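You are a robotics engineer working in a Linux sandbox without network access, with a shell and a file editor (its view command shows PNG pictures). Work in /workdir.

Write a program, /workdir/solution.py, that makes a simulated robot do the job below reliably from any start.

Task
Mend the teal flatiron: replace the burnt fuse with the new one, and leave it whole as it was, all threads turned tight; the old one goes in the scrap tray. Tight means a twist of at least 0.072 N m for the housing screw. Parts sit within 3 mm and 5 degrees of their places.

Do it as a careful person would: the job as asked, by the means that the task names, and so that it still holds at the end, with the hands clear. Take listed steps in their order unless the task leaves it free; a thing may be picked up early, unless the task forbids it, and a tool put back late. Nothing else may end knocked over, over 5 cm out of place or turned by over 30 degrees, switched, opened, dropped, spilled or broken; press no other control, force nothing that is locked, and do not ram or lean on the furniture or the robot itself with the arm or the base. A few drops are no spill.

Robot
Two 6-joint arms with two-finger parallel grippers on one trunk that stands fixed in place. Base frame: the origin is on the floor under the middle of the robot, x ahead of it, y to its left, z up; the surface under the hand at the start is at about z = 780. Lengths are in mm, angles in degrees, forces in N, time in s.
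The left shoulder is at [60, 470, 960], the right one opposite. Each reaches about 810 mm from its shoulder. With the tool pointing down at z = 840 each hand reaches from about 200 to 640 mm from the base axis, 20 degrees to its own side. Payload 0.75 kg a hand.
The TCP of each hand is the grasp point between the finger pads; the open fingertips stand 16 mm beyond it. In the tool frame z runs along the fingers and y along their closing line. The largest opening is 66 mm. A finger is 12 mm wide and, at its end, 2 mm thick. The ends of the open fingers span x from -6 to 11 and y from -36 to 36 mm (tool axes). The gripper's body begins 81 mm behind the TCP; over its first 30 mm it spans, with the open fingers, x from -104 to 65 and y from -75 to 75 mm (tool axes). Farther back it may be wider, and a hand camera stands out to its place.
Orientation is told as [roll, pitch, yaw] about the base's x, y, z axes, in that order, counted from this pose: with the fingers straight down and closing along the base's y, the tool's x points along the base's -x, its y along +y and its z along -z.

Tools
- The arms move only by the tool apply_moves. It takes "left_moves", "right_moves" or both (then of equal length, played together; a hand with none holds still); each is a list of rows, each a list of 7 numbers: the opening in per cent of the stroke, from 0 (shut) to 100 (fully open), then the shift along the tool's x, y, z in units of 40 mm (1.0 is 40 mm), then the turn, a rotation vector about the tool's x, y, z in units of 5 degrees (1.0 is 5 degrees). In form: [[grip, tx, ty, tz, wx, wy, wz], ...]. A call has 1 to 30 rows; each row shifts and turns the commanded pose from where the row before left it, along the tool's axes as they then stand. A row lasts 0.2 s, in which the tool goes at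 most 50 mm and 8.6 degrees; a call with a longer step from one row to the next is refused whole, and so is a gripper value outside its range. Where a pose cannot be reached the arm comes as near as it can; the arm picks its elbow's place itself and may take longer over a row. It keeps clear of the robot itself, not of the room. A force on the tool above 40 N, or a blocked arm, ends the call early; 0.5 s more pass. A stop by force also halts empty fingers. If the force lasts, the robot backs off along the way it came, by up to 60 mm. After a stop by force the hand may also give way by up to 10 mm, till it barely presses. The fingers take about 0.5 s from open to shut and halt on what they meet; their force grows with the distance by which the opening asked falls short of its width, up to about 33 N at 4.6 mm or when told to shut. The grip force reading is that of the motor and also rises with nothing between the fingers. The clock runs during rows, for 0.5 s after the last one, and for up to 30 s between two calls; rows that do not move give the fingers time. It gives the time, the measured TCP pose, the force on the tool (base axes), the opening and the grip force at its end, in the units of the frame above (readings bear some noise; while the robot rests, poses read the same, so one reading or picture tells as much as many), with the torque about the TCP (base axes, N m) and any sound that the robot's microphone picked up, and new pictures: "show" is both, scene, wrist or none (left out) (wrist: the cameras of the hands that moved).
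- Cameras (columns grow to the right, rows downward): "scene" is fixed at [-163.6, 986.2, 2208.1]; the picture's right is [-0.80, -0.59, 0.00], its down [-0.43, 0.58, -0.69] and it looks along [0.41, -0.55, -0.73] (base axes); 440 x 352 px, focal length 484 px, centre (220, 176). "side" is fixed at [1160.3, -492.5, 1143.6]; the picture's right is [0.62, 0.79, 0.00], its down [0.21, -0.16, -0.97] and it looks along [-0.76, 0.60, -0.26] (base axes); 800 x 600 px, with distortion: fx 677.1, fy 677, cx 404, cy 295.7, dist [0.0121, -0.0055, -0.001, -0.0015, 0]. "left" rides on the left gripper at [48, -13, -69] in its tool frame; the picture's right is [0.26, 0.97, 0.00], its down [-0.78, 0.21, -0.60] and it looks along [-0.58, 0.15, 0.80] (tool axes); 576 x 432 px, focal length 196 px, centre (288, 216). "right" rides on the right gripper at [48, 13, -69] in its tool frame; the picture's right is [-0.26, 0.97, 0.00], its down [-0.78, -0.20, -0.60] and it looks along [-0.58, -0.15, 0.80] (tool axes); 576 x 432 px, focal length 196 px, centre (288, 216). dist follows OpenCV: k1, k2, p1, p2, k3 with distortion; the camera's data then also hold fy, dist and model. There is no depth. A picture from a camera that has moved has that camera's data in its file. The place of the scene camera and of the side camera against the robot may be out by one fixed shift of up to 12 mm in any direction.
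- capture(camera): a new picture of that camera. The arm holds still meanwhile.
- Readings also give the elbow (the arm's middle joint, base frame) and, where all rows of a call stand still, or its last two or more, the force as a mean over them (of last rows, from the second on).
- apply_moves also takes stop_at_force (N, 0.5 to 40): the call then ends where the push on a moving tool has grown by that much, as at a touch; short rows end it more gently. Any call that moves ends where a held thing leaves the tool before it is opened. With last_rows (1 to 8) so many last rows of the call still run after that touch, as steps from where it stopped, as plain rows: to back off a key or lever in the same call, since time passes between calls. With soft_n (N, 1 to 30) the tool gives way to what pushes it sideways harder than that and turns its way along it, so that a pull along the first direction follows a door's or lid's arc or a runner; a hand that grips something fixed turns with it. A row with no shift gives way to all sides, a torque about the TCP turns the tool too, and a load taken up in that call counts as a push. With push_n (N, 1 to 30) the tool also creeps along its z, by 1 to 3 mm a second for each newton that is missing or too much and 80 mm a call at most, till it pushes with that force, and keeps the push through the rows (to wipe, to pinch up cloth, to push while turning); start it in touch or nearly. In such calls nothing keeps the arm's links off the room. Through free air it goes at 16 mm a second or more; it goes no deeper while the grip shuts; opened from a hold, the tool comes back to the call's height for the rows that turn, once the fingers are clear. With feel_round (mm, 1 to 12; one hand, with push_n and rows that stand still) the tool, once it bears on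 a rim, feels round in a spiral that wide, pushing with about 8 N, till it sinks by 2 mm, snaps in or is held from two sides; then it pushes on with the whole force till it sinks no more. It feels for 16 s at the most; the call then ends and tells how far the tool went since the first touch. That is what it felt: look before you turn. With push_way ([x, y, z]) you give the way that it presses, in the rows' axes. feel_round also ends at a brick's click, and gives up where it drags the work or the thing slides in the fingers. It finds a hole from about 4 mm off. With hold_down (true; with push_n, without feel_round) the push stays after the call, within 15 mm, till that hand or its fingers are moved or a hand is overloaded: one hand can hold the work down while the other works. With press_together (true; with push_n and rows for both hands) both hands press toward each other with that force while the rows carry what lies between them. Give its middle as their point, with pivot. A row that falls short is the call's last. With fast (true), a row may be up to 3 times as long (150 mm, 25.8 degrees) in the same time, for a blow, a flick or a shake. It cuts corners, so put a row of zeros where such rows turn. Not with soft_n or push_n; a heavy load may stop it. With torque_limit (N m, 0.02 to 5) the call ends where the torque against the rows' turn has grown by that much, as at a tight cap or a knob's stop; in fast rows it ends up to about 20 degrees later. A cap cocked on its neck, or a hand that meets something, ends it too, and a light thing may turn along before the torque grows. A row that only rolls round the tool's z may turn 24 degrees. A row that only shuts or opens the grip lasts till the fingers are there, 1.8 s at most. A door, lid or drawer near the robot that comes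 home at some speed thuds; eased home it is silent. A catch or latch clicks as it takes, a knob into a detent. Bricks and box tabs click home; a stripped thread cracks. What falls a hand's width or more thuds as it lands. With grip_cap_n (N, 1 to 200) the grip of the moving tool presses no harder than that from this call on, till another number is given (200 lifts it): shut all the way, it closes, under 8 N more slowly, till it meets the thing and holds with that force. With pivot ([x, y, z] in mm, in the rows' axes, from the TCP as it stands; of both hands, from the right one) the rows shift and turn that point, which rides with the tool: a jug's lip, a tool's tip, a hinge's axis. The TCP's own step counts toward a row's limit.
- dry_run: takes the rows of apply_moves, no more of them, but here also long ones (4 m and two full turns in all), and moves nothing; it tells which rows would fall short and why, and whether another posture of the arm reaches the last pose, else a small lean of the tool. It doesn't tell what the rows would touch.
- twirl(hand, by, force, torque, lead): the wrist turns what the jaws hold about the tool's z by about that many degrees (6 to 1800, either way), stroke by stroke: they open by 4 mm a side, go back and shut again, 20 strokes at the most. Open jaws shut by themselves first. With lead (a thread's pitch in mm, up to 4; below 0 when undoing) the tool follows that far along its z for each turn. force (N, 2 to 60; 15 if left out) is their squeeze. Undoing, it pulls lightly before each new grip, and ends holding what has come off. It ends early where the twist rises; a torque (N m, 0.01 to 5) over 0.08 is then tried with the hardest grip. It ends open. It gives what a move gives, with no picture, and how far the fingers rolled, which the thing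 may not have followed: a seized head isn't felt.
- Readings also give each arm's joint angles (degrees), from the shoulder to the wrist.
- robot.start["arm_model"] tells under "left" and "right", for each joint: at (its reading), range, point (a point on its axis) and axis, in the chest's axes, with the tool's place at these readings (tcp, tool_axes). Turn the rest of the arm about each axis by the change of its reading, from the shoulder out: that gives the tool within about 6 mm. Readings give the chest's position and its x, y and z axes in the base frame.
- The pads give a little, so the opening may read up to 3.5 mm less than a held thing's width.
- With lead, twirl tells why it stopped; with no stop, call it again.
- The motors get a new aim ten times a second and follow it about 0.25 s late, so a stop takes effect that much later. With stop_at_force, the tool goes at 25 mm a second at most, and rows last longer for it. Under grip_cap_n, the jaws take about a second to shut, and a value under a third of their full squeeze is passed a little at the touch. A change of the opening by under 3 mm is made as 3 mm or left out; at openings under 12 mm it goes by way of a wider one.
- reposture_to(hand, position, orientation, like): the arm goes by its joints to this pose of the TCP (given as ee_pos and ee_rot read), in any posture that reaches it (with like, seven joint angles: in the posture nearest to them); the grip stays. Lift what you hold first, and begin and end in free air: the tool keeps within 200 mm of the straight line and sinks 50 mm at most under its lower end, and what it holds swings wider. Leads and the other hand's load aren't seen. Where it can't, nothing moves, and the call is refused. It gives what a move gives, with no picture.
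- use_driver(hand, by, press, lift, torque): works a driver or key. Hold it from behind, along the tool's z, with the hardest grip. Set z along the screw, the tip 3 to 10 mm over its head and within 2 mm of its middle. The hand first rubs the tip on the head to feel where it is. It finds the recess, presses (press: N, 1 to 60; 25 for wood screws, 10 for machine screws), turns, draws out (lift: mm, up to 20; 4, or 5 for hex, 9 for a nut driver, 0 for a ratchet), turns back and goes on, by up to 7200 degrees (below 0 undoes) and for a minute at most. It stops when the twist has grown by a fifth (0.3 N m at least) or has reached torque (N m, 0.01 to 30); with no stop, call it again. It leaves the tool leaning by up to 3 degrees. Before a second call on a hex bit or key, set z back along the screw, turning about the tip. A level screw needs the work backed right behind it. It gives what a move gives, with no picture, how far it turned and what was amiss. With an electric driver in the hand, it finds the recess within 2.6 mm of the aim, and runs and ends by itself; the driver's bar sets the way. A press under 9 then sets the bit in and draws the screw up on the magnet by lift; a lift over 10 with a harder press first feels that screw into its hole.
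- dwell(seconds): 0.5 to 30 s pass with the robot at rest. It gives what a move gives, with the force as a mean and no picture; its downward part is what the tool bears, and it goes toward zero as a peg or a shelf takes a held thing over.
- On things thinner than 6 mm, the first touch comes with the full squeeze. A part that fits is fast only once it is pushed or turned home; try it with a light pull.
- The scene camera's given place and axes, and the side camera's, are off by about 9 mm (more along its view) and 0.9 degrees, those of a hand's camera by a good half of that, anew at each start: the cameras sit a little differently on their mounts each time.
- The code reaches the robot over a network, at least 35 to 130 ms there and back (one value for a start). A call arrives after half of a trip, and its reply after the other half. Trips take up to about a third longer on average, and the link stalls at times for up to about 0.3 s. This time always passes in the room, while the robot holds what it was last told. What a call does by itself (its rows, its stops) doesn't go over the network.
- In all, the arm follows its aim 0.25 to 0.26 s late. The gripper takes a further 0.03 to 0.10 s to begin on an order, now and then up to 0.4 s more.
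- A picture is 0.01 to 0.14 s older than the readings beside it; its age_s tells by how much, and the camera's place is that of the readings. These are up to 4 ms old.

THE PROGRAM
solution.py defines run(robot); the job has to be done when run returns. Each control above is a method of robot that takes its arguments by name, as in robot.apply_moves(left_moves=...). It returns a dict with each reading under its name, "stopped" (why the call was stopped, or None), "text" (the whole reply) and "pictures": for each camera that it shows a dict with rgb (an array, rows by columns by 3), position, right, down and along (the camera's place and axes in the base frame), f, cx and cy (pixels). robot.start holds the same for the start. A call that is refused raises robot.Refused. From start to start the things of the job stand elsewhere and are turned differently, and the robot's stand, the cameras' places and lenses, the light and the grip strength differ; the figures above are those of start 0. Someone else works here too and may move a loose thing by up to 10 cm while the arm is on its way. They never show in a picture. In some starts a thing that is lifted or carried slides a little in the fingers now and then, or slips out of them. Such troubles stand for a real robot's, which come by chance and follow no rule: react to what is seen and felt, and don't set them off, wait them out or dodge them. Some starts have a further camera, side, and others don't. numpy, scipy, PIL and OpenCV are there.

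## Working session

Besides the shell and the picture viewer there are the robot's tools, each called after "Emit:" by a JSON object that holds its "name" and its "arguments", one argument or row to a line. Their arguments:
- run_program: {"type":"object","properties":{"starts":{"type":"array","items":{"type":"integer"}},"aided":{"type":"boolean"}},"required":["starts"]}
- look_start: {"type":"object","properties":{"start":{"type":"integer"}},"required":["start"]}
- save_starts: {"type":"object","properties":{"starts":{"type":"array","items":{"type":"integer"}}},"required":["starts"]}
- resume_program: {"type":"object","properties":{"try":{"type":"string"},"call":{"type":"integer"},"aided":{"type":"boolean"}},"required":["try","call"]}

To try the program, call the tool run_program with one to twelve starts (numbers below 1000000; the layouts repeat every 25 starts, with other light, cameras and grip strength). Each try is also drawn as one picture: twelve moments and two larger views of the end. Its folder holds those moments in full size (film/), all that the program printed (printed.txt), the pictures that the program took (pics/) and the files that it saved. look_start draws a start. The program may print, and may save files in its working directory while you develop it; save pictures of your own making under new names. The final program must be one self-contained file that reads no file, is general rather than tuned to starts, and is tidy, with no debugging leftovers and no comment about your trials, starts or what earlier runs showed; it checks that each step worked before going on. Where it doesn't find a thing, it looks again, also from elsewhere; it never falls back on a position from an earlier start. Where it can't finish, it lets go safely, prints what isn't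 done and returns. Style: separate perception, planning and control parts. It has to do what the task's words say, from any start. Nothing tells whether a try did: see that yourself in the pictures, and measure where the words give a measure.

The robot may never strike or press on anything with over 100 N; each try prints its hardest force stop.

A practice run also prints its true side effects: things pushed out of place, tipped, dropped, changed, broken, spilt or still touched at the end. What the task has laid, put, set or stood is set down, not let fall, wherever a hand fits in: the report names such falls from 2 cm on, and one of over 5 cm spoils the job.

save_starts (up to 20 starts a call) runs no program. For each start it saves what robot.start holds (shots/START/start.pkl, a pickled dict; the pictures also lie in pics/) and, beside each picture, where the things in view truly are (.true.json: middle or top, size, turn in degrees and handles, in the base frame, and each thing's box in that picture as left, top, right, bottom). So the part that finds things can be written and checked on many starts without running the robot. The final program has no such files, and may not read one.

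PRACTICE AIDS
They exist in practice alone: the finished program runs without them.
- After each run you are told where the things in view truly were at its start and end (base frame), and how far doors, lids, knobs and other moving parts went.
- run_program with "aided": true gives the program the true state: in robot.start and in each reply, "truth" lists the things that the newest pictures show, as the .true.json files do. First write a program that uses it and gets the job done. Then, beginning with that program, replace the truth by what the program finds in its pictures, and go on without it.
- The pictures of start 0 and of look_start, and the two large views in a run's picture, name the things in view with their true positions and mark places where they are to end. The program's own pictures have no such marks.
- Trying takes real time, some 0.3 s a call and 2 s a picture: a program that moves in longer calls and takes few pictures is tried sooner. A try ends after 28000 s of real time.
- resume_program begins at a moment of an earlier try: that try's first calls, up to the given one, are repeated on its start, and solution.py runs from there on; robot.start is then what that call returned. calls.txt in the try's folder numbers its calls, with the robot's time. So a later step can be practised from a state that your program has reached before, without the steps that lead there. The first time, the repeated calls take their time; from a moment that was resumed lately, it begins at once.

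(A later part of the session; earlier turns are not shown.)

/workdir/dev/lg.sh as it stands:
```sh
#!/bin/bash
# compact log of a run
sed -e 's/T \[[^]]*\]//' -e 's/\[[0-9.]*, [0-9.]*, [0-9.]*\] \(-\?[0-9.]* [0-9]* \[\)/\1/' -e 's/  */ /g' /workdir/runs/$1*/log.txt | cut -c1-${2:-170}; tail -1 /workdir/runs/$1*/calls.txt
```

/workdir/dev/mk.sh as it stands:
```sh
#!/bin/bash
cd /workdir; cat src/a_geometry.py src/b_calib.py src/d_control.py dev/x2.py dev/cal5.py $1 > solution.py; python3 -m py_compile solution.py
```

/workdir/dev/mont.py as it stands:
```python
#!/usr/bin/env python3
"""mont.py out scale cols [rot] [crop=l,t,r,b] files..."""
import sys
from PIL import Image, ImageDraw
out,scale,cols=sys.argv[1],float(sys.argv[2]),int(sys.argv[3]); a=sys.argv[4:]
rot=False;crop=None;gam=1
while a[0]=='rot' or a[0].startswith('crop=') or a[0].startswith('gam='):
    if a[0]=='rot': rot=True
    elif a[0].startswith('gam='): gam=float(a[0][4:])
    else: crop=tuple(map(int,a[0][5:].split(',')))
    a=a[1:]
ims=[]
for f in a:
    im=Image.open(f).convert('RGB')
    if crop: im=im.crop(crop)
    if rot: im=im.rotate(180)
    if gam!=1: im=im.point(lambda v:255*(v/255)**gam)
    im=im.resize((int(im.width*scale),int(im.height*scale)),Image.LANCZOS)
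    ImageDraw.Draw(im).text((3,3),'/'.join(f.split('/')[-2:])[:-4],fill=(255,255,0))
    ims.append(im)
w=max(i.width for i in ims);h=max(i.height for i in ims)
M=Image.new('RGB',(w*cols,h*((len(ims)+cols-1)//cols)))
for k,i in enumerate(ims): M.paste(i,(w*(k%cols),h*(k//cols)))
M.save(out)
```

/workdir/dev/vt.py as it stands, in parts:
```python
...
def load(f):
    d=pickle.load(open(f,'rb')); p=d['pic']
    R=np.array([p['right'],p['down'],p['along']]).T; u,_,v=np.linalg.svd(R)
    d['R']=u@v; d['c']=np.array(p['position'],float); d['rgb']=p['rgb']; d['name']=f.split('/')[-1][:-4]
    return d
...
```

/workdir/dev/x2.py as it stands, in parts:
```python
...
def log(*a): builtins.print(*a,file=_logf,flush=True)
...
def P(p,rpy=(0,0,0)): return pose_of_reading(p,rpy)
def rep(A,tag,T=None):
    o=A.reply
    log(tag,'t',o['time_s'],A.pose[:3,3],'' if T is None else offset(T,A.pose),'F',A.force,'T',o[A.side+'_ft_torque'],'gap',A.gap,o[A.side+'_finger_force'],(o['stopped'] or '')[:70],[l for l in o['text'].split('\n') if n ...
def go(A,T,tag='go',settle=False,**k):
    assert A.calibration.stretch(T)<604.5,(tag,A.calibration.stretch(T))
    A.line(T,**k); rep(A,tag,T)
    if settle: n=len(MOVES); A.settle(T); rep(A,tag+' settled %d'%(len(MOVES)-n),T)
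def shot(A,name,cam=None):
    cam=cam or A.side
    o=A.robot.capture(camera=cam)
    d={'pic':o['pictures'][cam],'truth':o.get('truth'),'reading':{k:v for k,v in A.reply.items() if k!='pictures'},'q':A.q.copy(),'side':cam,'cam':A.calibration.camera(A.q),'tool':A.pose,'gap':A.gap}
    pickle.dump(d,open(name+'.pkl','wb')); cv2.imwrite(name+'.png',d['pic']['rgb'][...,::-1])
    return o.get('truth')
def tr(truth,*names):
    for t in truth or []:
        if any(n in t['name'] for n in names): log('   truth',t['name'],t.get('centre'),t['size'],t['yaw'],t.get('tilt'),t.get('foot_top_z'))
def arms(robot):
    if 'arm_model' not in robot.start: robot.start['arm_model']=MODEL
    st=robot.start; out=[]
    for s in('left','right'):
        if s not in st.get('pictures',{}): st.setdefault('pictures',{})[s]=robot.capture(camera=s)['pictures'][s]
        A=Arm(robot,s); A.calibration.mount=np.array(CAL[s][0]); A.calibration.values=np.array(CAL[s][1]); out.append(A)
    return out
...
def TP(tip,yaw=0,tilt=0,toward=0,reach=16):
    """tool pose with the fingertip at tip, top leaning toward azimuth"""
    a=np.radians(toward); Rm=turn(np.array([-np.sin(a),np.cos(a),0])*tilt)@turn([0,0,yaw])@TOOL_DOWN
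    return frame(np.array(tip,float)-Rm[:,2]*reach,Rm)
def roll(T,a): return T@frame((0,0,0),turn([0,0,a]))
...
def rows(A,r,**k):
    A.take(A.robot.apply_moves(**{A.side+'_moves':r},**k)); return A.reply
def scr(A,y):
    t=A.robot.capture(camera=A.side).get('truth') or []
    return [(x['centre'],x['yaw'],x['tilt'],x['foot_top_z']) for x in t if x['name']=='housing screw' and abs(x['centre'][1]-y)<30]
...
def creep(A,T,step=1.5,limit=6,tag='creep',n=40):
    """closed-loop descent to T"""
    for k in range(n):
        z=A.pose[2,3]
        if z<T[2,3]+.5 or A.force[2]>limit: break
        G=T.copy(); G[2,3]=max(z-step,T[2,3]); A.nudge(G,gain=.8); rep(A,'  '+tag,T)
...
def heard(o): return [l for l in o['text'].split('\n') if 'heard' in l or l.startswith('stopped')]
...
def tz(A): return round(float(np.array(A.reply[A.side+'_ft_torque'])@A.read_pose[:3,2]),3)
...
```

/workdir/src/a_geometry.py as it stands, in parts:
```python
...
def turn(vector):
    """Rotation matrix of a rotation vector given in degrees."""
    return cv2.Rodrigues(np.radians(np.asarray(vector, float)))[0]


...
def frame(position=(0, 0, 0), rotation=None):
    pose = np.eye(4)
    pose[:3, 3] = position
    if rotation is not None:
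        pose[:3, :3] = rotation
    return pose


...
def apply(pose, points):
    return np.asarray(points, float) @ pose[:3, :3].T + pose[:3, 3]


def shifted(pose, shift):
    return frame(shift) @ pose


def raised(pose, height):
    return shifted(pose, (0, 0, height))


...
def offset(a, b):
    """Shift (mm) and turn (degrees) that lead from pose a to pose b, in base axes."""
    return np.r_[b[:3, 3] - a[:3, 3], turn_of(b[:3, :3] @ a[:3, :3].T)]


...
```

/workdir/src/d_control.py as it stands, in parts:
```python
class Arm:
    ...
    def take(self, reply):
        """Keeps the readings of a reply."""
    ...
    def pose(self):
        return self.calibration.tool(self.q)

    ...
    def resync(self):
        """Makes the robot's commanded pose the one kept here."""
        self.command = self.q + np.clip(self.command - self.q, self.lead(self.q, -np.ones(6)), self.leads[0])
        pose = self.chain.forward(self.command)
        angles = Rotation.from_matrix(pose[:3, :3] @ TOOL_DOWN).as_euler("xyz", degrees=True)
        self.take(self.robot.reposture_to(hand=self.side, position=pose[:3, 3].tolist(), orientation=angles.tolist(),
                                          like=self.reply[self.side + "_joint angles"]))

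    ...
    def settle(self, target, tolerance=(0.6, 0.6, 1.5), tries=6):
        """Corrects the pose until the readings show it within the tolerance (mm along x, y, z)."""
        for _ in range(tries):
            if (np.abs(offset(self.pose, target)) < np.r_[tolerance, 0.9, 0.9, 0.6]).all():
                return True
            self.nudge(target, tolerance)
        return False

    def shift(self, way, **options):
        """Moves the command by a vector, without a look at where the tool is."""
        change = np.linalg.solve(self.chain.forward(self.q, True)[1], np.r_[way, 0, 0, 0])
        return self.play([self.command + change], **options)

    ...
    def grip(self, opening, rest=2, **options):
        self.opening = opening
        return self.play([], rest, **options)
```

View /workdir/v/m.png

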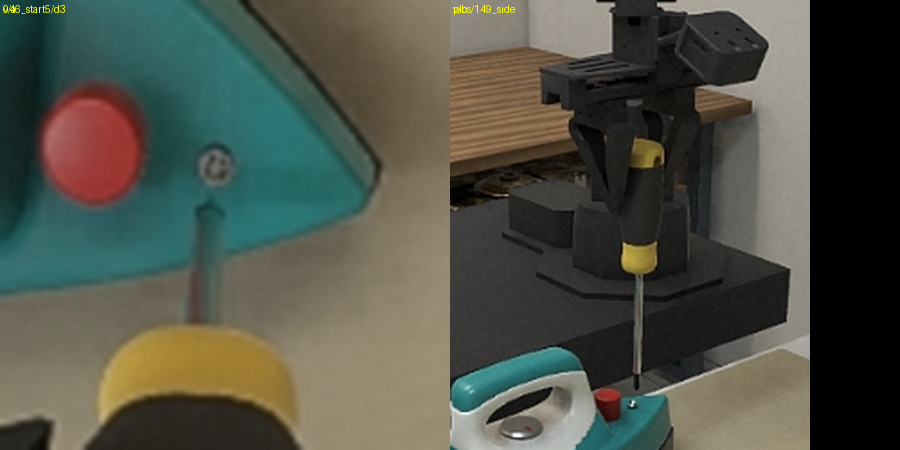

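```bash
cd /workdir && python3 - <<'E'
import pickle,numpy as np
d=pickle.load(open('runs/046_start5/d3.pkl','rb')); C=d['cam']
def bp(u,z):
    r=C[:3,:3]@np.r_[(np.array(u)-[288,216])/196,1]; return C[:3,3]+r*(z-C[2,3])/r[2]
print(bp([283.2,123],858),bp([282,129.5],871.5),d['tool'][:3,3])
E
cat > dev/e37.py <<'E'
def drv(L,**k):
    o=L.robot.use_driver(hand='left',**k); L.take(o); rep(L,'drv %s'%k); log(scr(L,221)); L.command=L.q.copy()
def run(robot):
    L,R=arms(robot); L.opening=0; L.resync()
    T=P([352.3,221.3,1028],[0,0,0]); go(L,T,step=4,settle=True); shot(L,'d0'); log(scr(L,221))
    drv(L,by=60,press=10,lift=4,torque=.04); shot(L,'d1')
    drv(L,by=60,press=10,lift=4,torque=.072); 
    drv(L,by=60,press=10,lift=4,torque=.11); 
    drv(L,by=60,press=10,lift=4,torque=.16); shot(L,'d2')
E
dev/mk.sh dev/e37.py
```

```text
[353.60115873 219.91863128 858.        ] [357.6214555  219.75803556 871.5       ] [ 353.75379749  221.17421754 1036.30780391]
```

Emit:
{"name": "resume_program", "arguments": {
  "try": "046_start5",
  "call": 122,
  "aided": true
}}

```text
start 5: the program ran to its end; ended at 234 s after 16 calls; force stops 0; side effects: ti driver is still touched; picture: runs/047_start5/film.png
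truly, at the start (base frame, mm): black skirt middle [355.0, 133.0, 818.0], turned 90.0 degrees; teal housing middle [354.0, 132.0, 874.0], turned 90.0 degrees; new fuse middle [461.0, -13.0, 800.0], turned -53.0 degrees; housing screw middle [355.0, 214.0, 850.0], turned 90.0 degrees; red steam needle middle [355.0, 187.0, 841.0], turned 90.0 degrees; white heel rest middle [355.0, 16.0, 856.0], turned 90.0 degrees; scrap top [415.0, -190.0, 797.0], turned -90.0 degrees; cross screwdriver middle [300.0, -150.0, 808.0], turned -90.0 degrees; scrap tray middle [415.0, -190.0, 804.0], turned -90.0 degrees; grey soleplate middle [355.0, 118.0, 822.0], turned 90.0 degrees; iron job board middle [415.0, 120.0, 791.0], turned -90.0 degrees
truly, at the end (base frame, mm): black skirt middle [356.0, 138.0, 818.0], turned 90.0 degrees; teal housing middle [355.0, 137.0, 874.0], turned 90.0 degrees; new fuse middle [461.0, -13.0, 800.0], turned -53.0 degrees; housing screw middle [356.0, 30.0, 850.0], turned 90.0 degrees; housing screw middle [355.0, 219.0, 850.0], turned 90.0 degrees; red steam needle middle [355.0, 192.0, 841.0], turned 90.0 degrees; white heel rest middle [498.0, 417.0, 837.0], turned 91.0 degrees; scrap top [415.0, -190.0, 797.0], turned -90.0 degrees; cross screwdriver middle [396.0, 186.0, 864.0], turned -38.0 degrees; grey soleplate middle [356.0, 123.0, 822.0], turned 90.0 degrees; iron job board middle [415.0, 120.0, 791.0], turned -90.0 degrees; scrap tray middle [415.0, -190.0, 804.0], turned -90.0 degrees; iron leaflet middle [695.0, 400.0, 913.0], turned -90.0 degrees
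```

```bash
cd /workdir && dev/lg.sh 047 600
```

```text
go t 154.7 [ 352.8 221.5 1027. ] [ 0.5 0.2 -1. 0. 0.1 -0.2] F [ 1.2 -0.2 1. ] gap 31.1 33.0 
go settled 0 t 154.7 [ 352.8 221.5 1027. ] [ 0.5 0.2 -1. 0. 0.1 -0.2] F [ 1.2 -0.2 1. ] gap 31.1 33.0 
[([354.0, 221.0, 850.0], 91.0, 0, [843.0, 858.0])]
drv {'by': 60, 'press': 10, 'lift': 4, 'torque': 0.04} t 177.4 [333.9 244.4 998.5] F [ 0. -0.5 -2.8] gap 30.8 33.0 the bit has slid off the head ['turned: 0.0']
[([355.0, 219.0, 850.0], 90.0, 0, [843.0, 858.0])]
drv {'by': 60, 'press': 10, 'lift': 4, 'torque': 0.072} t 199.8 [332.4 222.8 972.9] F [ 2.9 -2.6 -1.8] gap 30.5 33.1 the bit has slid off the head ['turned: 0.0']
[([355.0, 219.0, 850.0], 90.0, 0, [843.0, 858.0])]
drv {'by': 60, 'press': 10, 'lift': 4, 'torque': 0.11} t 223.5 [346.6 212.7 935.5] F [-2. -0.1 -0.5] gap 30.5 32.9 the arm has no room here ['turned: 0.0']
[([355.0, 219.0, 850.0], 90.0, 0, [843.0, 858.0])]
drv {'by': 60, 'press': 10, 'lift': 4, 'torque': 0.16} t 233.6 [352.4 214.5 898.8] F [ 0.2 1.3 -3.5] gap 30.5 33.6 the bit has slid off the head ['turned: 0.0']
[([355.0, 219.0, 850.0], 90.0, 0, [843.0, 858.0])]
138 233.7 s capture
```

```bash
cd /workdir && python3 dev/mont.py v/m.png 10 2 crop=262,105,302,145 runs/047_start5/d0.png runs/046_start5/d3.png; grep -n "use_driver" runs/047_start5/calls.txt | head -3
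```

```text
129:129 177.4 s use_driver
132:132 199.8 s use_driver
134:134 223.5 s use_driver
```

View /workdir/v/m.png

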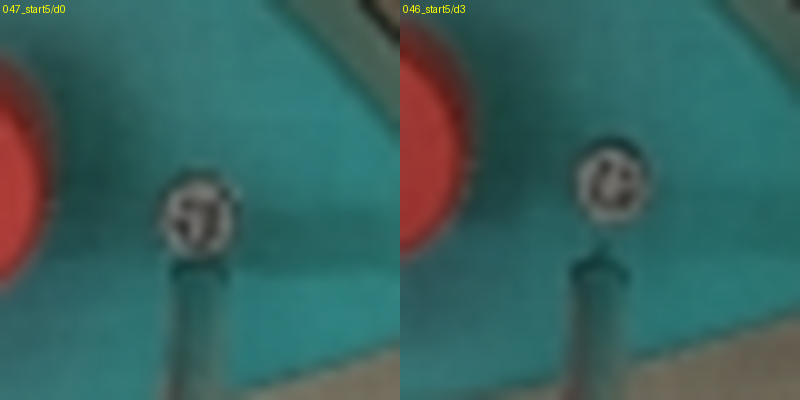

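```bash
cd /workdir && cat > dev/e37.py <<'E'
def run(robot):
    L,R=arms(robot); L.opening=0; L.resync()
    S=np.array([353.7,219.9,0]); base=P([-3.9,1.4,0],[0,0,0])
    G=lambda z,a=0:frame(S+[0,0,z],turn([0,0,-a]))@base
    for a in (0,22,45,67):
        go(L,G(1026,a),step=4); L.settle(G(1025,a),(.35,.35,1),tries=6); rep(L,'over %d'%a,G(1025,a))
        creep(L,G(1016,a),limit=4,n=8); t=shot(L,'d%d'%a); tr(t,'driver'); log(scr(L,221))
        go(L,G(1026,a),step=4)
E
dev/mk.sh dev/e37.py
```

```text
(no output)
```

Emit:
{"name": "resume_program", "arguments": {
  "try": "046_start5",
  "call": 122,
  "aided": true
}}

```text
start 5: the program ran to its end; ended at 204 s after 58 calls; force stops 0; side effects: ti driver is still touched; picture: runs/048_start5/film.png
truly, at the start (base frame, mm): black skirt middle [355.0, 133.0, 818.0], turned 90.0 degrees; teal housing middle [354.0, 132.0, 874.0], turned 90.0 degrees; new fuse middle [461.0, -13.0, 800.0], turned -53.0 degrees; housing screw middle [355.0, 214.0, 850.0], turned 90.0 degrees; red steam needle middle [355.0, 187.0, 841.0], turned 90.0 degrees; white heel rest middle [355.0, 16.0, 856.0], turned 90.0 degrees; scrap top [415.0, -190.0, 797.0], turned -90.0 degrees; cross screwdriver middle [300.0, -150.0, 808.0], turned -90.0 degrees; scrap tray middle [415.0, -190.0, 804.0], turned -90.0 degrees; grey soleplate middle [355.0, 118.0, 822.0], turned 90.0 degrees; iron job board middle [415.0, 120.0, 791.0], turned -90.0 degrees
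truly, at the end (base frame, mm): black skirt middle [355.0, 140.0, 818.0], turned 91.0 degrees; teal housing middle [355.0, 139.0, 874.0], turned 91.0 degrees; new fuse middle [461.0, -13.0, 800.0], turned -53.0 degrees; housing screw middle [356.0, 32.0, 850.0], turned 91.0 degrees; housing screw middle [354.0, 221.0, 850.0], turned 91.0 degrees; red steam needle middle [354.0, 194.0, 841.0], turned 91.0 degrees; white heel rest middle [498.0, 418.0, 837.0], turned 91.0 degrees; scrap top [415.0, -190.0, 797.0], turned -90.0 degrees; cross screwdriver middle [356.0, 217.0, 961.0], turned -61.0 degrees; grey soleplate middle [355.0, 125.0, 822.0], turned 91.0 degrees; iron job board middle [415.0, 120.0, 791.0], turned -90.0 degrees; scrap tray middle [415.0, -190.0, 804.0], turned -90.0 degrees; iron leaflet middle [695.0, 400.0, 913.0], turned -90.0 degrees
```

```bash
cd /workdir && dev/lg.sh 048 120; python3 dev/mont.py v/m.png 7 4 crop=262,105,302,145 runs/048_start5/d*.png
```

```text
go t 154.9 [ 350.3 222.1 1025.4] [ 0.5 0.8 -0.6 -0.1 0. -0.2] F [ 3.9 -2.3 1.8] gap 31.1 32.9 
over 0 t 160.9 [ 349.7 220.7 1025.3] [-0.1 -0.6 0.3 -0.3 -0.4 -0. ] F [ 2.9 -2.1 -0.2] gap 31.1 33.2 
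 creep t 161.9 [ 349.1 221.3 1024. ] [-0.7 0. 8. 0. -0. -0.1] F [-1. 1. -1.4] gap 31.1 33.3 
 creep t 162.9 [ 350.5 221.1 1021.7] [ 0.7 -0.2 5.7 0.3 0.2 -0.1] F [-2.9 0.9 -2.2] gap 31.1 32.7 
 creep t 163.9 [ 350.5 220.9 1021.6] [ 0.7 -0.4 5.6 0.2 0.3 -0.1] F [-0.7 -0.1 1.2] gap 31.1 33.0 
 creep t 164.9 [ 349.1 221.1 1021.4] [-0.7 -0.2 5.4 0.3 0.7 -0.1] F [-1.9 0.2 1.9] gap 31.1 33.0 
 creep t 165.9 [ 349.2 220.9 1021.2] [-0.6 -0.4 5.2 0.3 0.7 0.2] F [-1.3 -0.3 3.8] gap 31.1 33.1 
 creep t 166.9 [ 349.5 220.6 1020.8] [-0.3 -0.7 4.8 0.4 0.8 0. ] F [-1.9 -1.2 4. ] gap 31.1 32.9 
 creep t 167.9 [ 350.1 222. 1020.6] [ 0.3 0.7 4.6 -0.2 -0.1 -0.1] F [ 1.5 -2.4 4.4] gap 31.1 32.7 
 truth cross screwdriver [358.0, 223.0, 958.0] -8.0 87 [855.0, 1061.0]
[([354.0, 221.0, 850.0], 91.0, 0, [843.0, 858.0])]
go t 169.2 [ 349.8 222. 1025.9] [-0. 0.7 -0.1 -0. 0. -0. ] F [-1.2 0.7 -3.1] gap 31.1 32.8 
go t 170.8 [ 350.8 222.9 1027.3] [0.2 0.3 1.3 0. 0. 0.2] F [ 0.2 0.3 -2.5] gap 31.1 32.7 
over 22 t 172.8 [ 350.9 222.8 1024.3] [ 0.3 0.2 -0.7 0.4 0.4 -0.2] F [-2.1 1.5 -2. ] gap 31.1 32.9 
 creep t 173.8 [ 350.9 222.8 1024.1] [ 0.3 0.1 8.1 0.4 0.5 -0.1] F [-0.2 0.9 -0.1] gap 31.1 33.2 
 creep t 174.8 [ 351.5 222.2 1022.6] [ 0.9 -0.4 6.6 0.6 0.7 -0.1] F [-1.5 2.1 0. ] gap 31.1 33.4 
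 creep t 175.8 [ 351.2 222.1 1021.6] [ 0.6 -0.6 5.6 -0.1 -0.1 -0.2] F [ 2.8 -2.4 1. ] gap 31.1 33.0 
 creep t 176.8 [ 350.3 222.3 1021.3] [-0.4 -0.4 5.3 0.1 0.1 0.3] F [ 0.6 -0.1 1.9] gap 31.1 33.1 
 creep t 177.8 [ 350.2 222.6 1021. ] [-0.4 -0.1 5. 0.1 0.2 0.2] F [ 0.3 -2. 2.5] gap 31.1 32.8 
 creep t 178.8 [ 350.1 223.3 1020.5] [-0.5 0.7 4.5 0.1 0.3 -0.3] F [-1.3 0.2 4.6] gap 31.1 32.8 
 truth cross screwdriver [358.0, 221.0, 958.0] -22.0 86 [855.0, 1061.0]
[([354.0, 221.0, 850.0], 91.0, 0, [843.0, 858.0])]
go t 180.2 [ 350.4 223.1 1025.5] [-0.2 0.4 -0.5 0.3 0.2 0.2] F [ 0.2 -0.1 -2.9] gap 31.1 32.9 
go t 181.8 [ 352.9 222.7 1026.3] [ 1. -0.9 0.3 -0.2 -0.3 0.1] F [ 2.2 -1.4 -1.8] gap 31.1 32.9 
over 45 t 182.8 [ 352. 223.7 1024.8] [ 0.1 0.1 -0.2 0.3 0.3 0.1] F [-1.8 1.3 -2. ] gap 31.1 32.3 
 creep t 183.8 [ 352.2 223.6 1024.6] [ 0.2 -0.1 8.6 0.3 0.2 0.1] F [-1.1 0.4 0.2] gap 31.1 32.6 
 creep t 184.8 [ 352.3 223.5 1023.4] [ 0.4 -0.2 7.4 0.4 0.4 0.1] F [-1.6 0.8 -1.3] gap 31.1 32.9 
 creep t 185.8 [ 353.1 224.1 1021.4] [1.1 0.4 5.4 0.1 0.2 0.1] F [ 3.1 -2.2 -0.3] gap 31.1 33.0 
 creep t 186.8 [ 352.5 224.3 1020.6] [ 0.6 0.7 4.6 0.2 0.2 -0. ] F [-0.7 0.8 3.6] gap 31.1 32.5 
 creep t 187.8 [ 352.4 224.4 1020.5] [0.5 0.8 4.5 0.2 0.3 0. ] F [0.6 0.6 8.8] gap 31.1 32.2 
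 truth cross screwdriver [357.0, 218.0, 958.0] -41.0 87 [855.0, 1061.0]
[([354.0, 221.0, 850.0], 91.0, 0, [843.0, 858.0])]
go t 189.2 [ 351.7 225. 1026. ] [-0.2 1.4 0. 0.1 0. 0.1] F [ 1.4 -2.3 -1. ] gap 31.1 33.6 
go t 190.8 [ 352.7 224.7 1025. ] [-0.7 0.7 -1. 0.2 0.2 0.3] F [-2.8 2.3 -1.5] gap 31.1 32.9 
over 67 t 195.8 [ 353.3 224.4 1025.8] [-0.1 0.3 0.8 0.1 0.3 0.1] F [ 0.6 0. -2.7] gap 31.1 32.4 
 creep t 196.8 [ 353.4 224. 1024.4] [-0.1 -0. 8.4 0.3 0.4 0.1] F [-3. 2.6 -1.7] gap 31.1 33.4 
 creep t 197.8 [ 353.5 223.9 1024.2] [ 0. -0.1 8.2 0.3 0.5 0.1] F [-1.8 1.5 0. ] gap 31.1 33.3 
 creep t 198.8 [ 353.4 223.8 1024. ] [-0. -0.2 8. 0.3 0.5 0.1] F [-1.3 0.6 -0.4] gap 31.1 32.2 
 creep t 199.8 [ 353.2 223.7 1024. ] [-0.3 -0.3 8. 0.4 0.5 0. ] F [-0.3 0.2 -0.8] gap 31.1 33.0 
 creep t 200.8 [ 353.5 223.2 1022.6] [ 0. -0.9 6.6 0.4 0.6 0.1] F [-1.2 0.1 3.6] gap 31.1 33.2 
 creep t 201.8 [ 353.9 225. 1020.7] [ 0.4 1. 4.7 -0.1 -0. 0.3] F [ 3.1 -2.4 1.5] gap 31.1 33.3 
 creep t 202.8 [ 353.8 225. 1020.5] [ 0.3 0.9 4.5 -0.1 0. 0.1] F [0.1 0.7 4.4] gap 31.1 33.3 
 truth cross screwdriver [356.0, 217.0, 958.0] -59.0 87 [855.0, 1061.0]
[([354.0, 221.0, 850.0], 91.0, 0, [843.0, 858.0])]
go t 204.2 [ 353.7 224.9 1023.6] [ 0.2 0.9 -2.4 0.1 0.3 0. ] F [-2.8 1.8 -2.2] gap 31.1 33.1 
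180 204.2 s apply_moves
```

View /workdir/v/m.png

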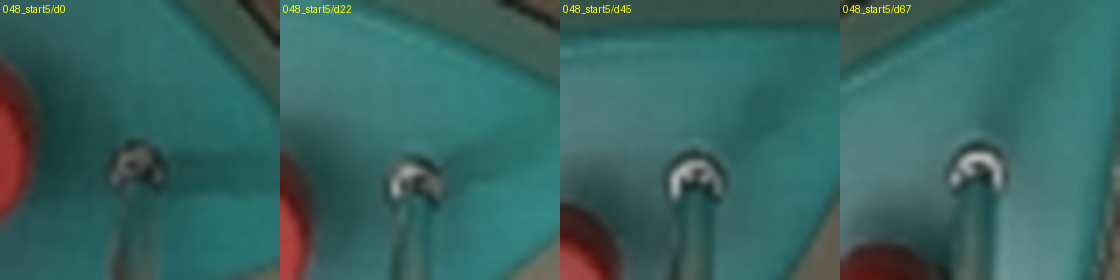

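```bash
cd /workdir && grep -n " 18[6-9]\.\| 167\." runs/048_start5/calls.txt; cat > dev/e38.py <<'E'
def run(robot):
    L,R=arms(robot); L.opening=0; L.resync()
    L.shift([0,0,-3]); rep(L,'press')
    piv=[-3.9,-1.4,0]
    tot=0
    for k in range(34):
        a=3
        o=rows(L,[[0,0,0,0,0,0,a/5]],pivot=piv); tot+=a
        t=[tz(L)]; L.take(robot.dwell(seconds=.5)); t.append(tz(L))
        s=scr(L,221)[0] if k%2 else None
        log(tot,'q5 %.2f'%L.q[5],L.pose[:3,3],L.force,t,s and s[1],heard(o))
        if abs(np.mean(t))>.3 or heard(o): break
E
dev/mk.sh dev/e38.py
```

```text
139:139 167.9 s apply_moves
160:160 186.8 s apply_moves
161:161 187.8 s apply_moves
162:162 187.9 s capture
163:163 188.0 s capture
164:164 189.2 s apply_moves
```

Emit:
{"name": "resume_program", "arguments": {
  "try": "048_start5",
  "call": 139,
  "aided": true
}}

```text
start 5: the program ran to its end; ended at 208 s after 54 calls; force stops 0; side effects: ti driver is still touched; picture: runs/049_start5/film.png
truly, at the start (base frame, mm): black skirt middle [355.0, 133.0, 818.0], turned 90.0 degrees; teal housing middle [354.0, 132.0, 874.0], turned 90.0 degrees; new fuse middle [461.0, -13.0, 800.0], turned -53.0 degrees; housing screw middle [355.0, 214.0, 850.0], turned 90.0 degrees; red steam needle middle [355.0, 187.0, 841.0], turned 90.0 degrees; white heel rest middle [355.0, 16.0, 856.0], turned 90.0 degrees; scrap top [415.0, -190.0, 797.0], turned -90.0 degrees; cross screwdriver middle [300.0, -150.0, 808.0], turned -90.0 degrees; scrap tray middle [415.0, -190.0, 804.0], turned -90.0 degrees; grey soleplate middle [355.0, 118.0, 822.0], turned 90.0 degrees; iron job board middle [415.0, 120.0, 791.0], turned -90.0 degrees
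truly, at the end (base frame, mm): black skirt middle [355.0, 140.0, 818.0], turned 90.0 degrees; teal housing middle [355.0, 139.0, 874.0], turned 90.0 degrees; new fuse middle [461.0, -13.0, 800.0], turned -53.0 degrees; housing screw middle [355.0, 32.0, 850.0], turned 90.0 degrees; housing screw middle [354.0, 221.0, 850.0], turned 48.0 degrees; red steam needle middle [355.0, 194.0, 841.0], turned 90.0 degrees; white heel rest middle [498.0, 417.0, 837.0], turned 91.0 degrees; scrap top [415.0, -190.0, 797.0], turned -90.0 degrees; cross screwdriver middle [357.0, 218.0, 957.0], turned -52.0 degrees; grey soleplate middle [355.0, 125.0, 822.0], turned 90.0 degrees; iron job board middle [415.0, 120.0, 791.0], turned -90.0 degrees; scrap tray middle [415.0, -190.0, 804.0], turned -90.0 degrees; iron leaflet middle [695.0, 400.0, 913.0], turned -90.0 degrees
```

```bash
cd /workdir && dev/lg.sh 049 160
```

```text
press t 169.9 [ 350.2 222. 1020.5] F [ 1.9 -1.2 14.2] gap 31.1 32.9 
3 q5 -37.52 [ 350.3 222.3 1020.2] [ 0.5 -0.8 9.1] [-0.02, -0.019] None []
6 q5 -34.66 [ 350.4 222.2 1019.6] [ 0.2 -0.9 9.1] [-0.009, -0.031] 91.0 []
9 q5 -31.43 [ 350.7 222.5 1019.6] [ 0.1 -0.7 10.7] [-0.028, -0.01] None []
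12 q5 -28.73 [ 350.7 222.5 1019.6] [ 0.3 -0.5 10.5] [-0.047, -0.05] 91.0 []
15 q5 -25.72 [ 350.9 222.7 1019.7] [-0.1 0.1 10.6] [-0.046, -0.009] None []
18 q5 -22.64 [ 351.1 222.9 1019.7] [ 0.1 -0.7 10.8] [-0.061, -0.061] 88.0 []
21 q5 -19.62 [ 351.2 223.1 1019.7] [ 0.9 -1.1 9.9] [-0.068, -0.08] None []
24 q5 -16.82 [ 351.2 223.2 1019.6] [ 0.8 -0.9 10.1] [-0.138, -0.069] 83.0 []
27 q5 -13.61 [ 351.5 223.5 1019.3] [ 0.3 -0.3 10.7] [-0.147, -0.039] None []
30 q5 -10.80 [ 351.5 223.6 1019.3] [ 1.4 -1.3 12.8] [-0.136, -0.079] 77.0 []
33 q5 -7.88 [ 351.5 223.8 1019.3] [ 0.4 -0.3 10.5] [-0.138, -0.119] None []
36 q5 -4.71 [ 351.7 224. 1019.3] [ 0.2 -0.5 10.4] [-0.188, -0.119] 71.0 []
39 q5 -1.81 [ 351.6 224.1 1019.4] [ 0.5 -0.2 10.3] [-0.188, -0.119] None []
42 q5 1.25 [ 351.8 224.2 1019.4] [-0.4 0.1 7.4] [-0.219, -0.118] 65.0 []
45 q5 4.39 [ 352. 224.6 1019.4] [-0.3 -0.4 7.4] [-0.271, -0.151] None []
48 q5 6.96 [ 352.2 224.8 1019.3] [ 0.2 -0.4 10. ] [-0.269, -0.219] 60.0 []
51 q5 10.08 [ 352.2 224.9 1019.3] [ 0.5 -0.5 10. ] [-0.289, -0.199] None []
54 q5 13.10 [ 352.4 225.1 1019.3] [ 0.5 -0.1 10.3] [-0.287, -0.208] 54.0 []
57 q5 15.87 [ 352.7 225.2 1019.5] [-0.9 0.7 7.4] [-0.33, -0.269] None []
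60 q5 18.98 [ 353. 225.3 1019.4] [-0.9 0.4 7.4] [-0.38, -0.278] 48.0 []
193 208.3 s capture
```

```bash
cd /workdir
cat > dev/e39.py <<'E'
def power(L,S,lean,toward,x,p,a,lim=None,pic=None):
    base=TP([0,0,0],toward+180,lean,toward); low=apply(base,[[7.6,0,16.6],[-2.3,0,16.6]])[:,2].min(); hx=apply(base,[x,0,16.6])
    base=shifted(base,[-hx[0],-hx[1],853.9-low])
    G=lambda b:shifted(roll(base,b),S)
    L.resync(); go(L,raised(G(-a),3)); L.settle(raised(G(-a),.8),(.4,.4,.7),tries=5); e=offset(G(-a),L.pose)[:3]
    for k in range(4):
        if L.force[2]>p: break
        L.shift([0,0,-1.5],rest=0)
    if pic: shot(L,pic+'o')
    L.grip(0,grip_cap_n=200,rest=2); p0=L.pose[:3,3]; f0=L.force.copy(); qs=L.q.copy(); g0=L.gap
    o=rows(L,[[0,0,0,0,0,0,a/10]]*4,**({'torque_limit':lim} if lim else {})); t=shot(L,pic or 'h')
    s=[x for x in t if x['name']=='housing screw' and abs(x['centre'][1]-S[1])<30][0]; h=[x for x in t if 'teal' in x['name']][0]
    log('##',lean,x,p,a,lim,'e',e,'F',f0,L.force,'z',p0[2].round(1),L.pose[2,3].round(1),tz(L),'roll',(L.q[5]-qs[5]).round(1),g0,L.gap,s['centre'][:2],'yaw',s['yaw']-h['yaw'],[h[:40] for h in heard(o)])
    L.command=L.command+[0,0,0,0,0,L.q[5]-qs[5]]; L.grip(14); return np.array([(S[0]+s['centre'][0])/2,(S[1]+s['centre'][1])/2,0])
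def run(robot):
    L,R=arms(robot); L.resync(); R.resync(); go(L,raised(L.pose,150)); go(L,shifted(L.pose,[0,100,0])); R.opening=14
    S=np.array([356,32,0.])
    go(R,TP(S+[-30,-30,950],48,21,-132)); go(R,TP(S+[-4,-4,868],48,21,-132),step=10); shot(R,'a0')
    for k in range(5): S=power(R,S,21,-132,5,3,12,pic='b' if k==0 else None)
    go(R,raised(R.pose,10))
    for k in range(5): S=power(R,S,12,-90,4,3,12,pic='c' if k==0 else None)
    go(R,raised(R.pose,10))
    for k in range(4): S=power(R,S,21,-132,5,3,-12)
E
dev/mk.sh dev/e39.py
```

```text
(no output)
```

Emit:
{"name": "resume_program", "arguments": {
  "try": "012_start5",
  "call": 69,
  "aided": true
}}

```text
start 5: the program ran to its end; ended at 271 s after 167 calls; force stops 2, the hardest at 40 N; side effects: ti housing is still touched; picture: runs/050_start5/film.png
truly, at the start (base frame, mm): black skirt middle [355.0, 133.0, 818.0], turned 90.0 degrees; teal housing middle [354.0, 132.0, 874.0], turned 90.0 degrees; new fuse middle [461.0, -13.0, 800.0], turned -53.0 degrees; housing screw middle [355.0, 214.0, 850.0], turned 90.0 degrees; red steam needle middle [355.0, 187.0, 841.0], turned 90.0 degrees; white heel rest middle [355.0, 16.0, 856.0], turned 90.0 degrees; scrap top [415.0, -190.0, 797.0], turned -90.0 degrees; cross screwdriver middle [300.0, -150.0, 808.0], turned -90.0 degrees; scrap tray middle [415.0, -190.0, 804.0], turned -90.0 degrees; grey soleplate middle [355.0, 118.0, 822.0], turned 90.0 degrees; iron job board middle [415.0, 120.0, 791.0], turned -90.0 degrees
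truly, at the end (base frame, mm): black skirt middle [360.0, 141.0, 821.0], turned 96.0 degrees; teal housing middle [357.0, 141.0, 876.0], turned 96.0 degrees; new fuse middle [462.0, -11.0, 800.0], turned -54.0 degrees; housing screw middle [370.0, 34.0, 855.0], turned 101.0 degrees; housing screw middle [350.0, 222.0, 851.0], turned 96.0 degrees; red steam needle middle [353.0, 195.0, 843.0], turned 96.0 degrees; white heel rest middle [499.0, 420.0, 837.0], turned 91.0 degrees; scrap top [416.0, -188.0, 797.0], turned -90.0 degrees; grey soleplate middle [361.0, 127.0, 824.0], turned 96.0 degrees; iron job board middle [416.0, 122.0, 791.0], turned -90.0 degrees; cross screwdriver middle [301.0, -148.0, 808.0], turned -90.0 degrees; scrap tray middle [416.0, -188.0, 804.0], turned -90.0 degrees; iron leaflet middle [695.0, 400.0, 913.0], turned -90.0 degrees; red steam seal middle [783.0, -38.0, 809.0], turned -90.0 degrees; iron heel cover middle [792.0, -143.0, 813.0], turned -112.0 degrees; size three star driver bit middle [821.0, 29.0, 813.0], turned -63.0 degrees
```

```bash
cd /workdir && grep '##' runs/050*/log.txt | sed 's/  */ /g'; python3 dev/mont.py v/m.png 2.2 5 gam=0.7 crop=190,130,330,260 runs/050_start5/{a0,bo,b,co,c}.png
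```

```text
## 21 5 3 12 None e [0.4 0.4 1.4] F [-2.2 -4.1 1.9] [ -5.8 -11.9 12.8] z 873.3 874.5 -0.749 roll 20.2 7.6 7.3 [359.0, 32.0] yaw 0.0 []
## 21 5 3 12 None e [ 0.7 -0.1 3.2] F [-1.7 -6.8 10.4] [ -4.1 -12.4 11.8] z 875.1 877.1 -0.171 roll 23.6 7.6 7.3 [358.0, 33.0] yaw 3.0 []
## 21 5 3 12 None e [ 1. -0.2 3.1] F [ -2.9 -10.3 12. ] [ -5.2 -12.2 13.2] z 874.9 876.6 -0.137 roll 23.8 7.3 7.3 [358.0, 33.0] yaw 3.0 []
## 21 5 3 12 None e [ 1. -0.2 3.1] F [-0.1 -7.8 13.7] [ -3.2 -17.5 13.2] z 875.2 877.9 -0.324 roll 22.7 7.3 7.6 [360.0, 34.0] yaw 5.0 []
## 21 5 3 12 None e [ 1.6 -0.2 3.1] F [ -4.9 -15.5 16.1] [ -3.8 -16.7 15.8] z 875.5 878.5 -0.208 roll 24.0 7.3 7.6 [362.0, 34.0] yaw 7.0 []
## 12 4 3 12 None e [-0.2 0.7 2.3] F [-3.3 -1.6 11. ] [-1. -1.9 11.6] z 873.9 874.4 -0.498 roll 21.7 7.8 7.6 [360.0, 33.0] yaw -3.0 []
## 12 4 3 12 None e [-0.1 0.2 2.1] F [-2.1 -5.1 9.8] [-3. -8.3 5.5] z 873.8 875.0 -0.334 roll 22.7 7.8 7.6 [360.0, 33.0] yaw -7.0 []
## 12 4 3 12 None e [0.3 0.4 2.2] F [-1.1 -3.3 11.7] [-0.2 -2.4 8.4] z 873.9 874.3 -0.335 roll 22.2 7.8 7.6 [360.0, 32.0] yaw -8.0 []
## 12 4 3 12 None e [0.2 0.3 2.2] F [-2.3 -4. 11. ] [ 1.2 -1.1 12.5] z 874.0 874.2 -0.161 roll 22.8 7.6 7.6 [360.0, 33.0] yaw -10.0 []
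## 12 4 3 12 None e [0.2 0.2 2. ] F [-1.4 -2.6 7.1] [ 2.2 2.4 12.7] z 873.8 874.1 -0.225 roll 22.8 7.3 7.6 [360.0, 32.0] yaw -11.0 []
## 21 5 3 -12 None e [1.6 0.7 8.5] F [-11.1 -24.4 24.2] [ -7.9 -15.3 24.5] z 877.4 877.4 0.094 roll -23.0 0.0 0.0 [366.0, 33.0] yaw -10.0 []
## 21 5 3 -12 None e [0.1 0.1 7.5] F [-0.2 -0.2 0.8] [-0.3 -1.5 0.4] z 880.1 879.9 0.005 roll -24.1 0.0 0.0 [371.0, 33.0] yaw -10.0 []
## 21 5 3 -12 None e [1.7 0.3 8.7] F [ -8.3 -15.5 21.3] [ -8.5 -15.6 21.9] z 874.4 874.8 0.115 roll -22.6 0.0 0.0 [376.0, 33.0] yaw -1.0 []
## 21 5 3 -12 None e [0.2 0.5 9.2] F [-2.2 -4.2 2.3] [2.8 0.2 2.5] z 881.5 881.8 0.05 roll -23.4 0.0 0.0 [376.0, 33.0] yaw 4.0 []
```

View /workdir/v/m.png

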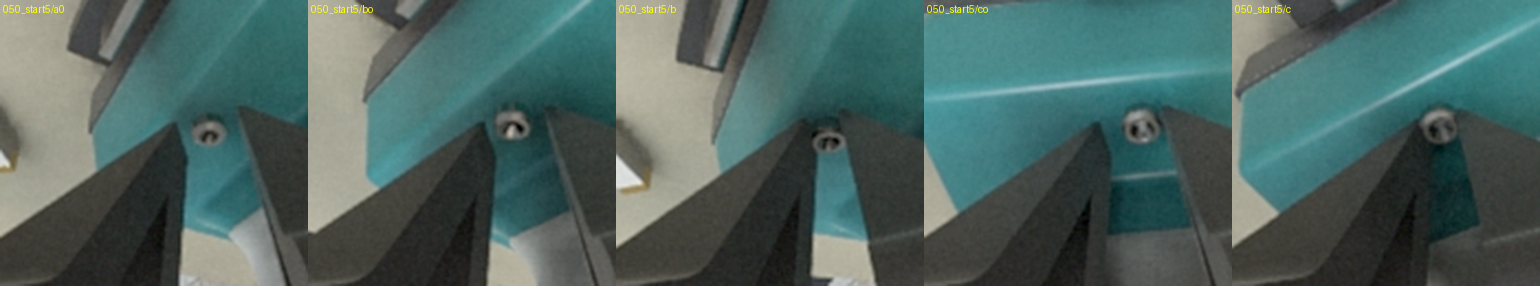

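```bash
cd /workdir
python3 - <<'E'
s=open('dev/e39.py').read()
s=s[:s.index("    go(R,TP(S+[-30")]+'''    go(R,TP(S+[-30,-30,950],51,31,-129)); go(R,TP(S+[-4,-4,868],51,31,-129),step=10); shot(R,'a0')
    for k in range(5): S=power(R,S,31,-129,6,3,12,pic='b' if k==0 else None)
    for k in range(4): S=power(R,S,31,-129,6,3,-12)
    go(R,raised(R.pose,10))
    for k in range(6): S=power(R,S,23,-112,5,3,12,pic='c' if k==0 else None)
'''
s=s.replace("    L.command=L.command+","    assert np.abs(L.force).max()<20\n    L.command=L.command+")
open('dev/e40.py','w').write(s)
E
dev/mk.sh dev/e40.py
```

```text
(no output)
```

Emit:
{"name": "resume_program", "arguments": {
  "try": "012_start5",
  "call": 69,
  "aided": true
}}

```text
start 5: the program ran to its end; ended at 273 s after 182 calls; force stops 0; side effects: none; picture: runs/051_start5/film.png
truly, at the start (base frame, mm): black skirt middle [355.0, 133.0, 818.0], turned 90.0 degrees; teal housing middle [354.0, 132.0, 874.0], turned 90.0 degrees; new fuse middle [461.0, -13.0, 800.0], turned -53.0 degrees; housing screw middle [355.0, 214.0, 850.0], turned 90.0 degrees; red steam needle middle [355.0, 187.0, 841.0], turned 90.0 degrees; white heel rest middle [355.0, 16.0, 856.0], turned 90.0 degrees; scrap top [415.0, -190.0, 797.0], turned -90.0 degrees; cross screwdriver middle [300.0, -150.0, 808.0], turned -90.0 degrees; scrap tray middle [415.0, -190.0, 804.0], turned -90.0 degrees; grey soleplate middle [355.0, 118.0, 822.0], turned 90.0 degrees; iron job board middle [415.0, 120.0, 791.0], turned -90.0 degrees
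truly, at the end (base frame, mm): black skirt middle [354.0, 140.0, 818.0], turned 90.0 degrees; teal housing middle [354.0, 139.0, 874.0], turned 90.0 degrees; new fuse middle [461.0, -13.0, 800.0], turned -53.0 degrees; housing screw middle [353.0, 32.0, 850.0], turned 84.0 degrees; housing screw middle [355.0, 221.0, 850.0], turned 90.0 degrees; red steam needle middle [354.0, 194.0, 841.0], turned 90.0 degrees; white heel rest middle [498.0, 418.0, 837.0], turned 91.0 degrees; scrap top [415.0, -190.0, 797.0], turned -90.0 degrees; grey soleplate middle [354.0, 125.0, 822.0], turned 90.0 degrees; iron job board middle [415.0, 120.0, 791.0], turned -90.0 degrees; cross screwdriver middle [300.0, -150.0, 808.0], turned -90.0 degrees; scrap tray middle [415.0, -190.0, 804.0], turned -90.0 degrees; iron leaflet middle [695.0, 400.0, 913.0], turned -90.0 degrees; red steam seal middle [783.0, -38.0, 809.0], turned -90.0 degrees
```

```bash
cd /workdir && grep '##' runs/051*/log.txt | sed 's/  */ /g'; python3 dev/mont.py v/m.png 2.2 5 gam=0.7 crop=190,130,330,260 runs/051_start5/{a0,bo,b,co,c}.png
```

```text
## 31 6 3 12 None e [-0.1 0.2 1.3] F [-2.8 -5.2 4.1] [-3.2 -8.5 5. ] z 872.9 873.4 -0.104 roll 22.8 7.3 7.3 [356.0, 32.0] yaw -5.0 []
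## 31 6 3 12 None e [0.4 0.2 0.7] F [-0.6 -2.7 3. ] [ 0. -2.3 3.9] z 872.8 872.8 -0.033 roll 23.3 7.3 7.3 [355.0, 32.0] yaw -5.0 []
## 31 6 3 12 None e [-0.7 0.7 0.8] F [-2.4 -1.8 3. ] [-1.6 -3.8 7. ] z 873.0 873.0 -0.11 roll 23.6 7.3 7.3 [354.0, 32.0] yaw -7.0 []
## 31 6 3 12 None e [ 0.5 -0.7 0.7] F [-3. -4.4 4.2] [-2.4 -7.4 5.2] z 872.7 872.8 -0.04 roll 22.7 7.3 7.3 [354.0, 32.0] yaw -7.0 []
## 31 6 3 12 None e [0.4 0.2 0.7] F [-1.3 -3.3 7. ] [-2. -7.5 8.8] z 872.6 872.9 -0.16 roll 23.0 7.3 7.3 [354.0, 32.0] yaw -8.0 []
## 31 6 3 -12 None e [0.4 1.7 4.1] F [-0.2 -2.7 7.4] [-0.1 0.9 4.4] z 873.6 873.6 0.026 roll -23.1 0.0 0.0 [353.0, 31.0] yaw -8.0 []
## 31 6 3 -12 None e [ 1. -0.1 0.7] F [-0.9 -3.6 4.3] [-2.6 -3.3 11. ] z 872.7 872.9 0.111 roll -22.6 7.6 7.3 [352.0, 32.0] yaw -6.0 []
## 31 6 3 -12 None e [0.3 0.4 1.1] F [-1.4 -4.6 3.6] [-2.1 -5.5 1.8] z 872.7 872.6 0.148 roll -22.6 7.6 7.6 [353.0, 32.0] yaw -5.0 []
## 31 6 3 -12 None e [0.9 0.3 0.9] F [ 1.2 -3.1 7.3] [ 2.2 -1. 9.3] z 872.5 872.4 0.056 roll -23.5 7.3 7.3 [353.0, 32.0] yaw -5.0 []
## 23 5 3 12 None e [ 0.5 -0.3 0.4] F [-0.9 -2. 4.8] [ 1.9 -0.2 5.1] z 872.5 872.2 -0.092 roll 23.2 7.6 7.6 [353.0, 32.0] yaw -5.0 []
## 23 5 3 12 None e [-0.2 0.1 0.7] F [-2.3 -4.8 4.6] [ 0.8 -4.9 3.5] z 872.6 872.9 -0.114 roll 22.9 7.6 7.6 [353.0, 32.0] yaw -5.0 []
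## 23 5 3 12 None e [1. 0.9 0.9] F [-2.1 -2.3 6. ] [-0.1 -1.7 4. ] z 872.4 872.6 -0.044 roll 23.7 7.6 7.6 [354.0, 32.0] yaw -5.0 []
## 23 5 3 12 None e [-0.3 0.3 0.3] F [2.3 3.2 2.6] [ 4.3 3.8 -0.7] z 873.5 873.3 -0.034 roll 23.2 7.3 7.3 [353.0, 32.0] yaw -5.0 []
## 23 5 3 12 None e [0.3 0.2 0.4] F [-3.2 -6. 6.2] [-1.3 -3.9 2.3] z 872.7 873.0 -0.066 roll 24.0 7.6 7.6 [353.0, 32.0] yaw -6.0 []
## 23 5 3 12 None e [-0.8 -0.3 0.9] F [2.4 3.4 2.8] [4.7 5. 0.2] z 873.5 872.4 -0.017 roll 23.6 7.3 7.3 [353.0, 32.0] yaw -5.0 []
```

View /workdir/v/m.png

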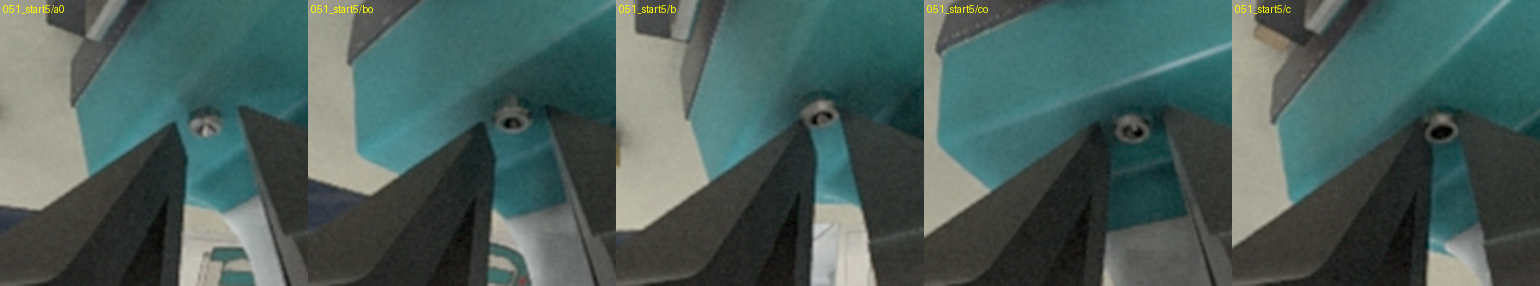

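```bash
cd /workdir
ls runs/012_start5/*.png runs/011_start5/*.png runs/010_start5/*.png | tr '\n' ' '; python3 dev/mont.py v/m.png 0.85 3 gam=0.8 runs/012_start5/r[0-5].png; cat dev/e7.py | head -40
```

```text
runs/010_start5/film.png runs/010_start5/h0.png runs/010_start5/h1.png runs/010_start5/h2.png runs/010_start5/h3.png runs/010_start5/h3s.png runs/010_start5/h4.png runs/010_start5/h4s.png runs/011_start5/film.png runs/011_start5/p0.png runs/011_start5/r0.png runs/012_start5/film.png runs/012_start5/p0.png runs/012_start5/r0.png runs/012_start5/r1.png runs/012_start5/r2.png runs/012_start5/r3.png runs/012_start5/r4.png runs/012_start5/r5.png def run(robot):
    L,R=arms(robot); L.resync(); R.resync()
    go(R,P([250,-300,1040]))
    go(L,P([355,187,980],[0,0,-90]),settle=True)
    L.grip(40)
    go(L,P([355,187,905],[0,0,-90]),settle=True); shot(L,'n0')
    go(L,P([355,187,876],[0,0,-90]),step=5,settle=True); shot(L,'n1')
    L.grip(0,grip_cap_n=20); rep(L,'grip'); tr(shot(L,'n2'),'needle','housing')
    for k in range(1,7):
        go(L,P([355,187,876+k*3],[0,0,-90]),'up',step=1.5)
    tr(shot(L,'n3'),'needle','housing')
    go(L,P([355,187,955],[0,0,-90]),'up',step=5)
    tr(shot(L,'n4'),'needle','housing'); shot(L,'n4s','side')
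```

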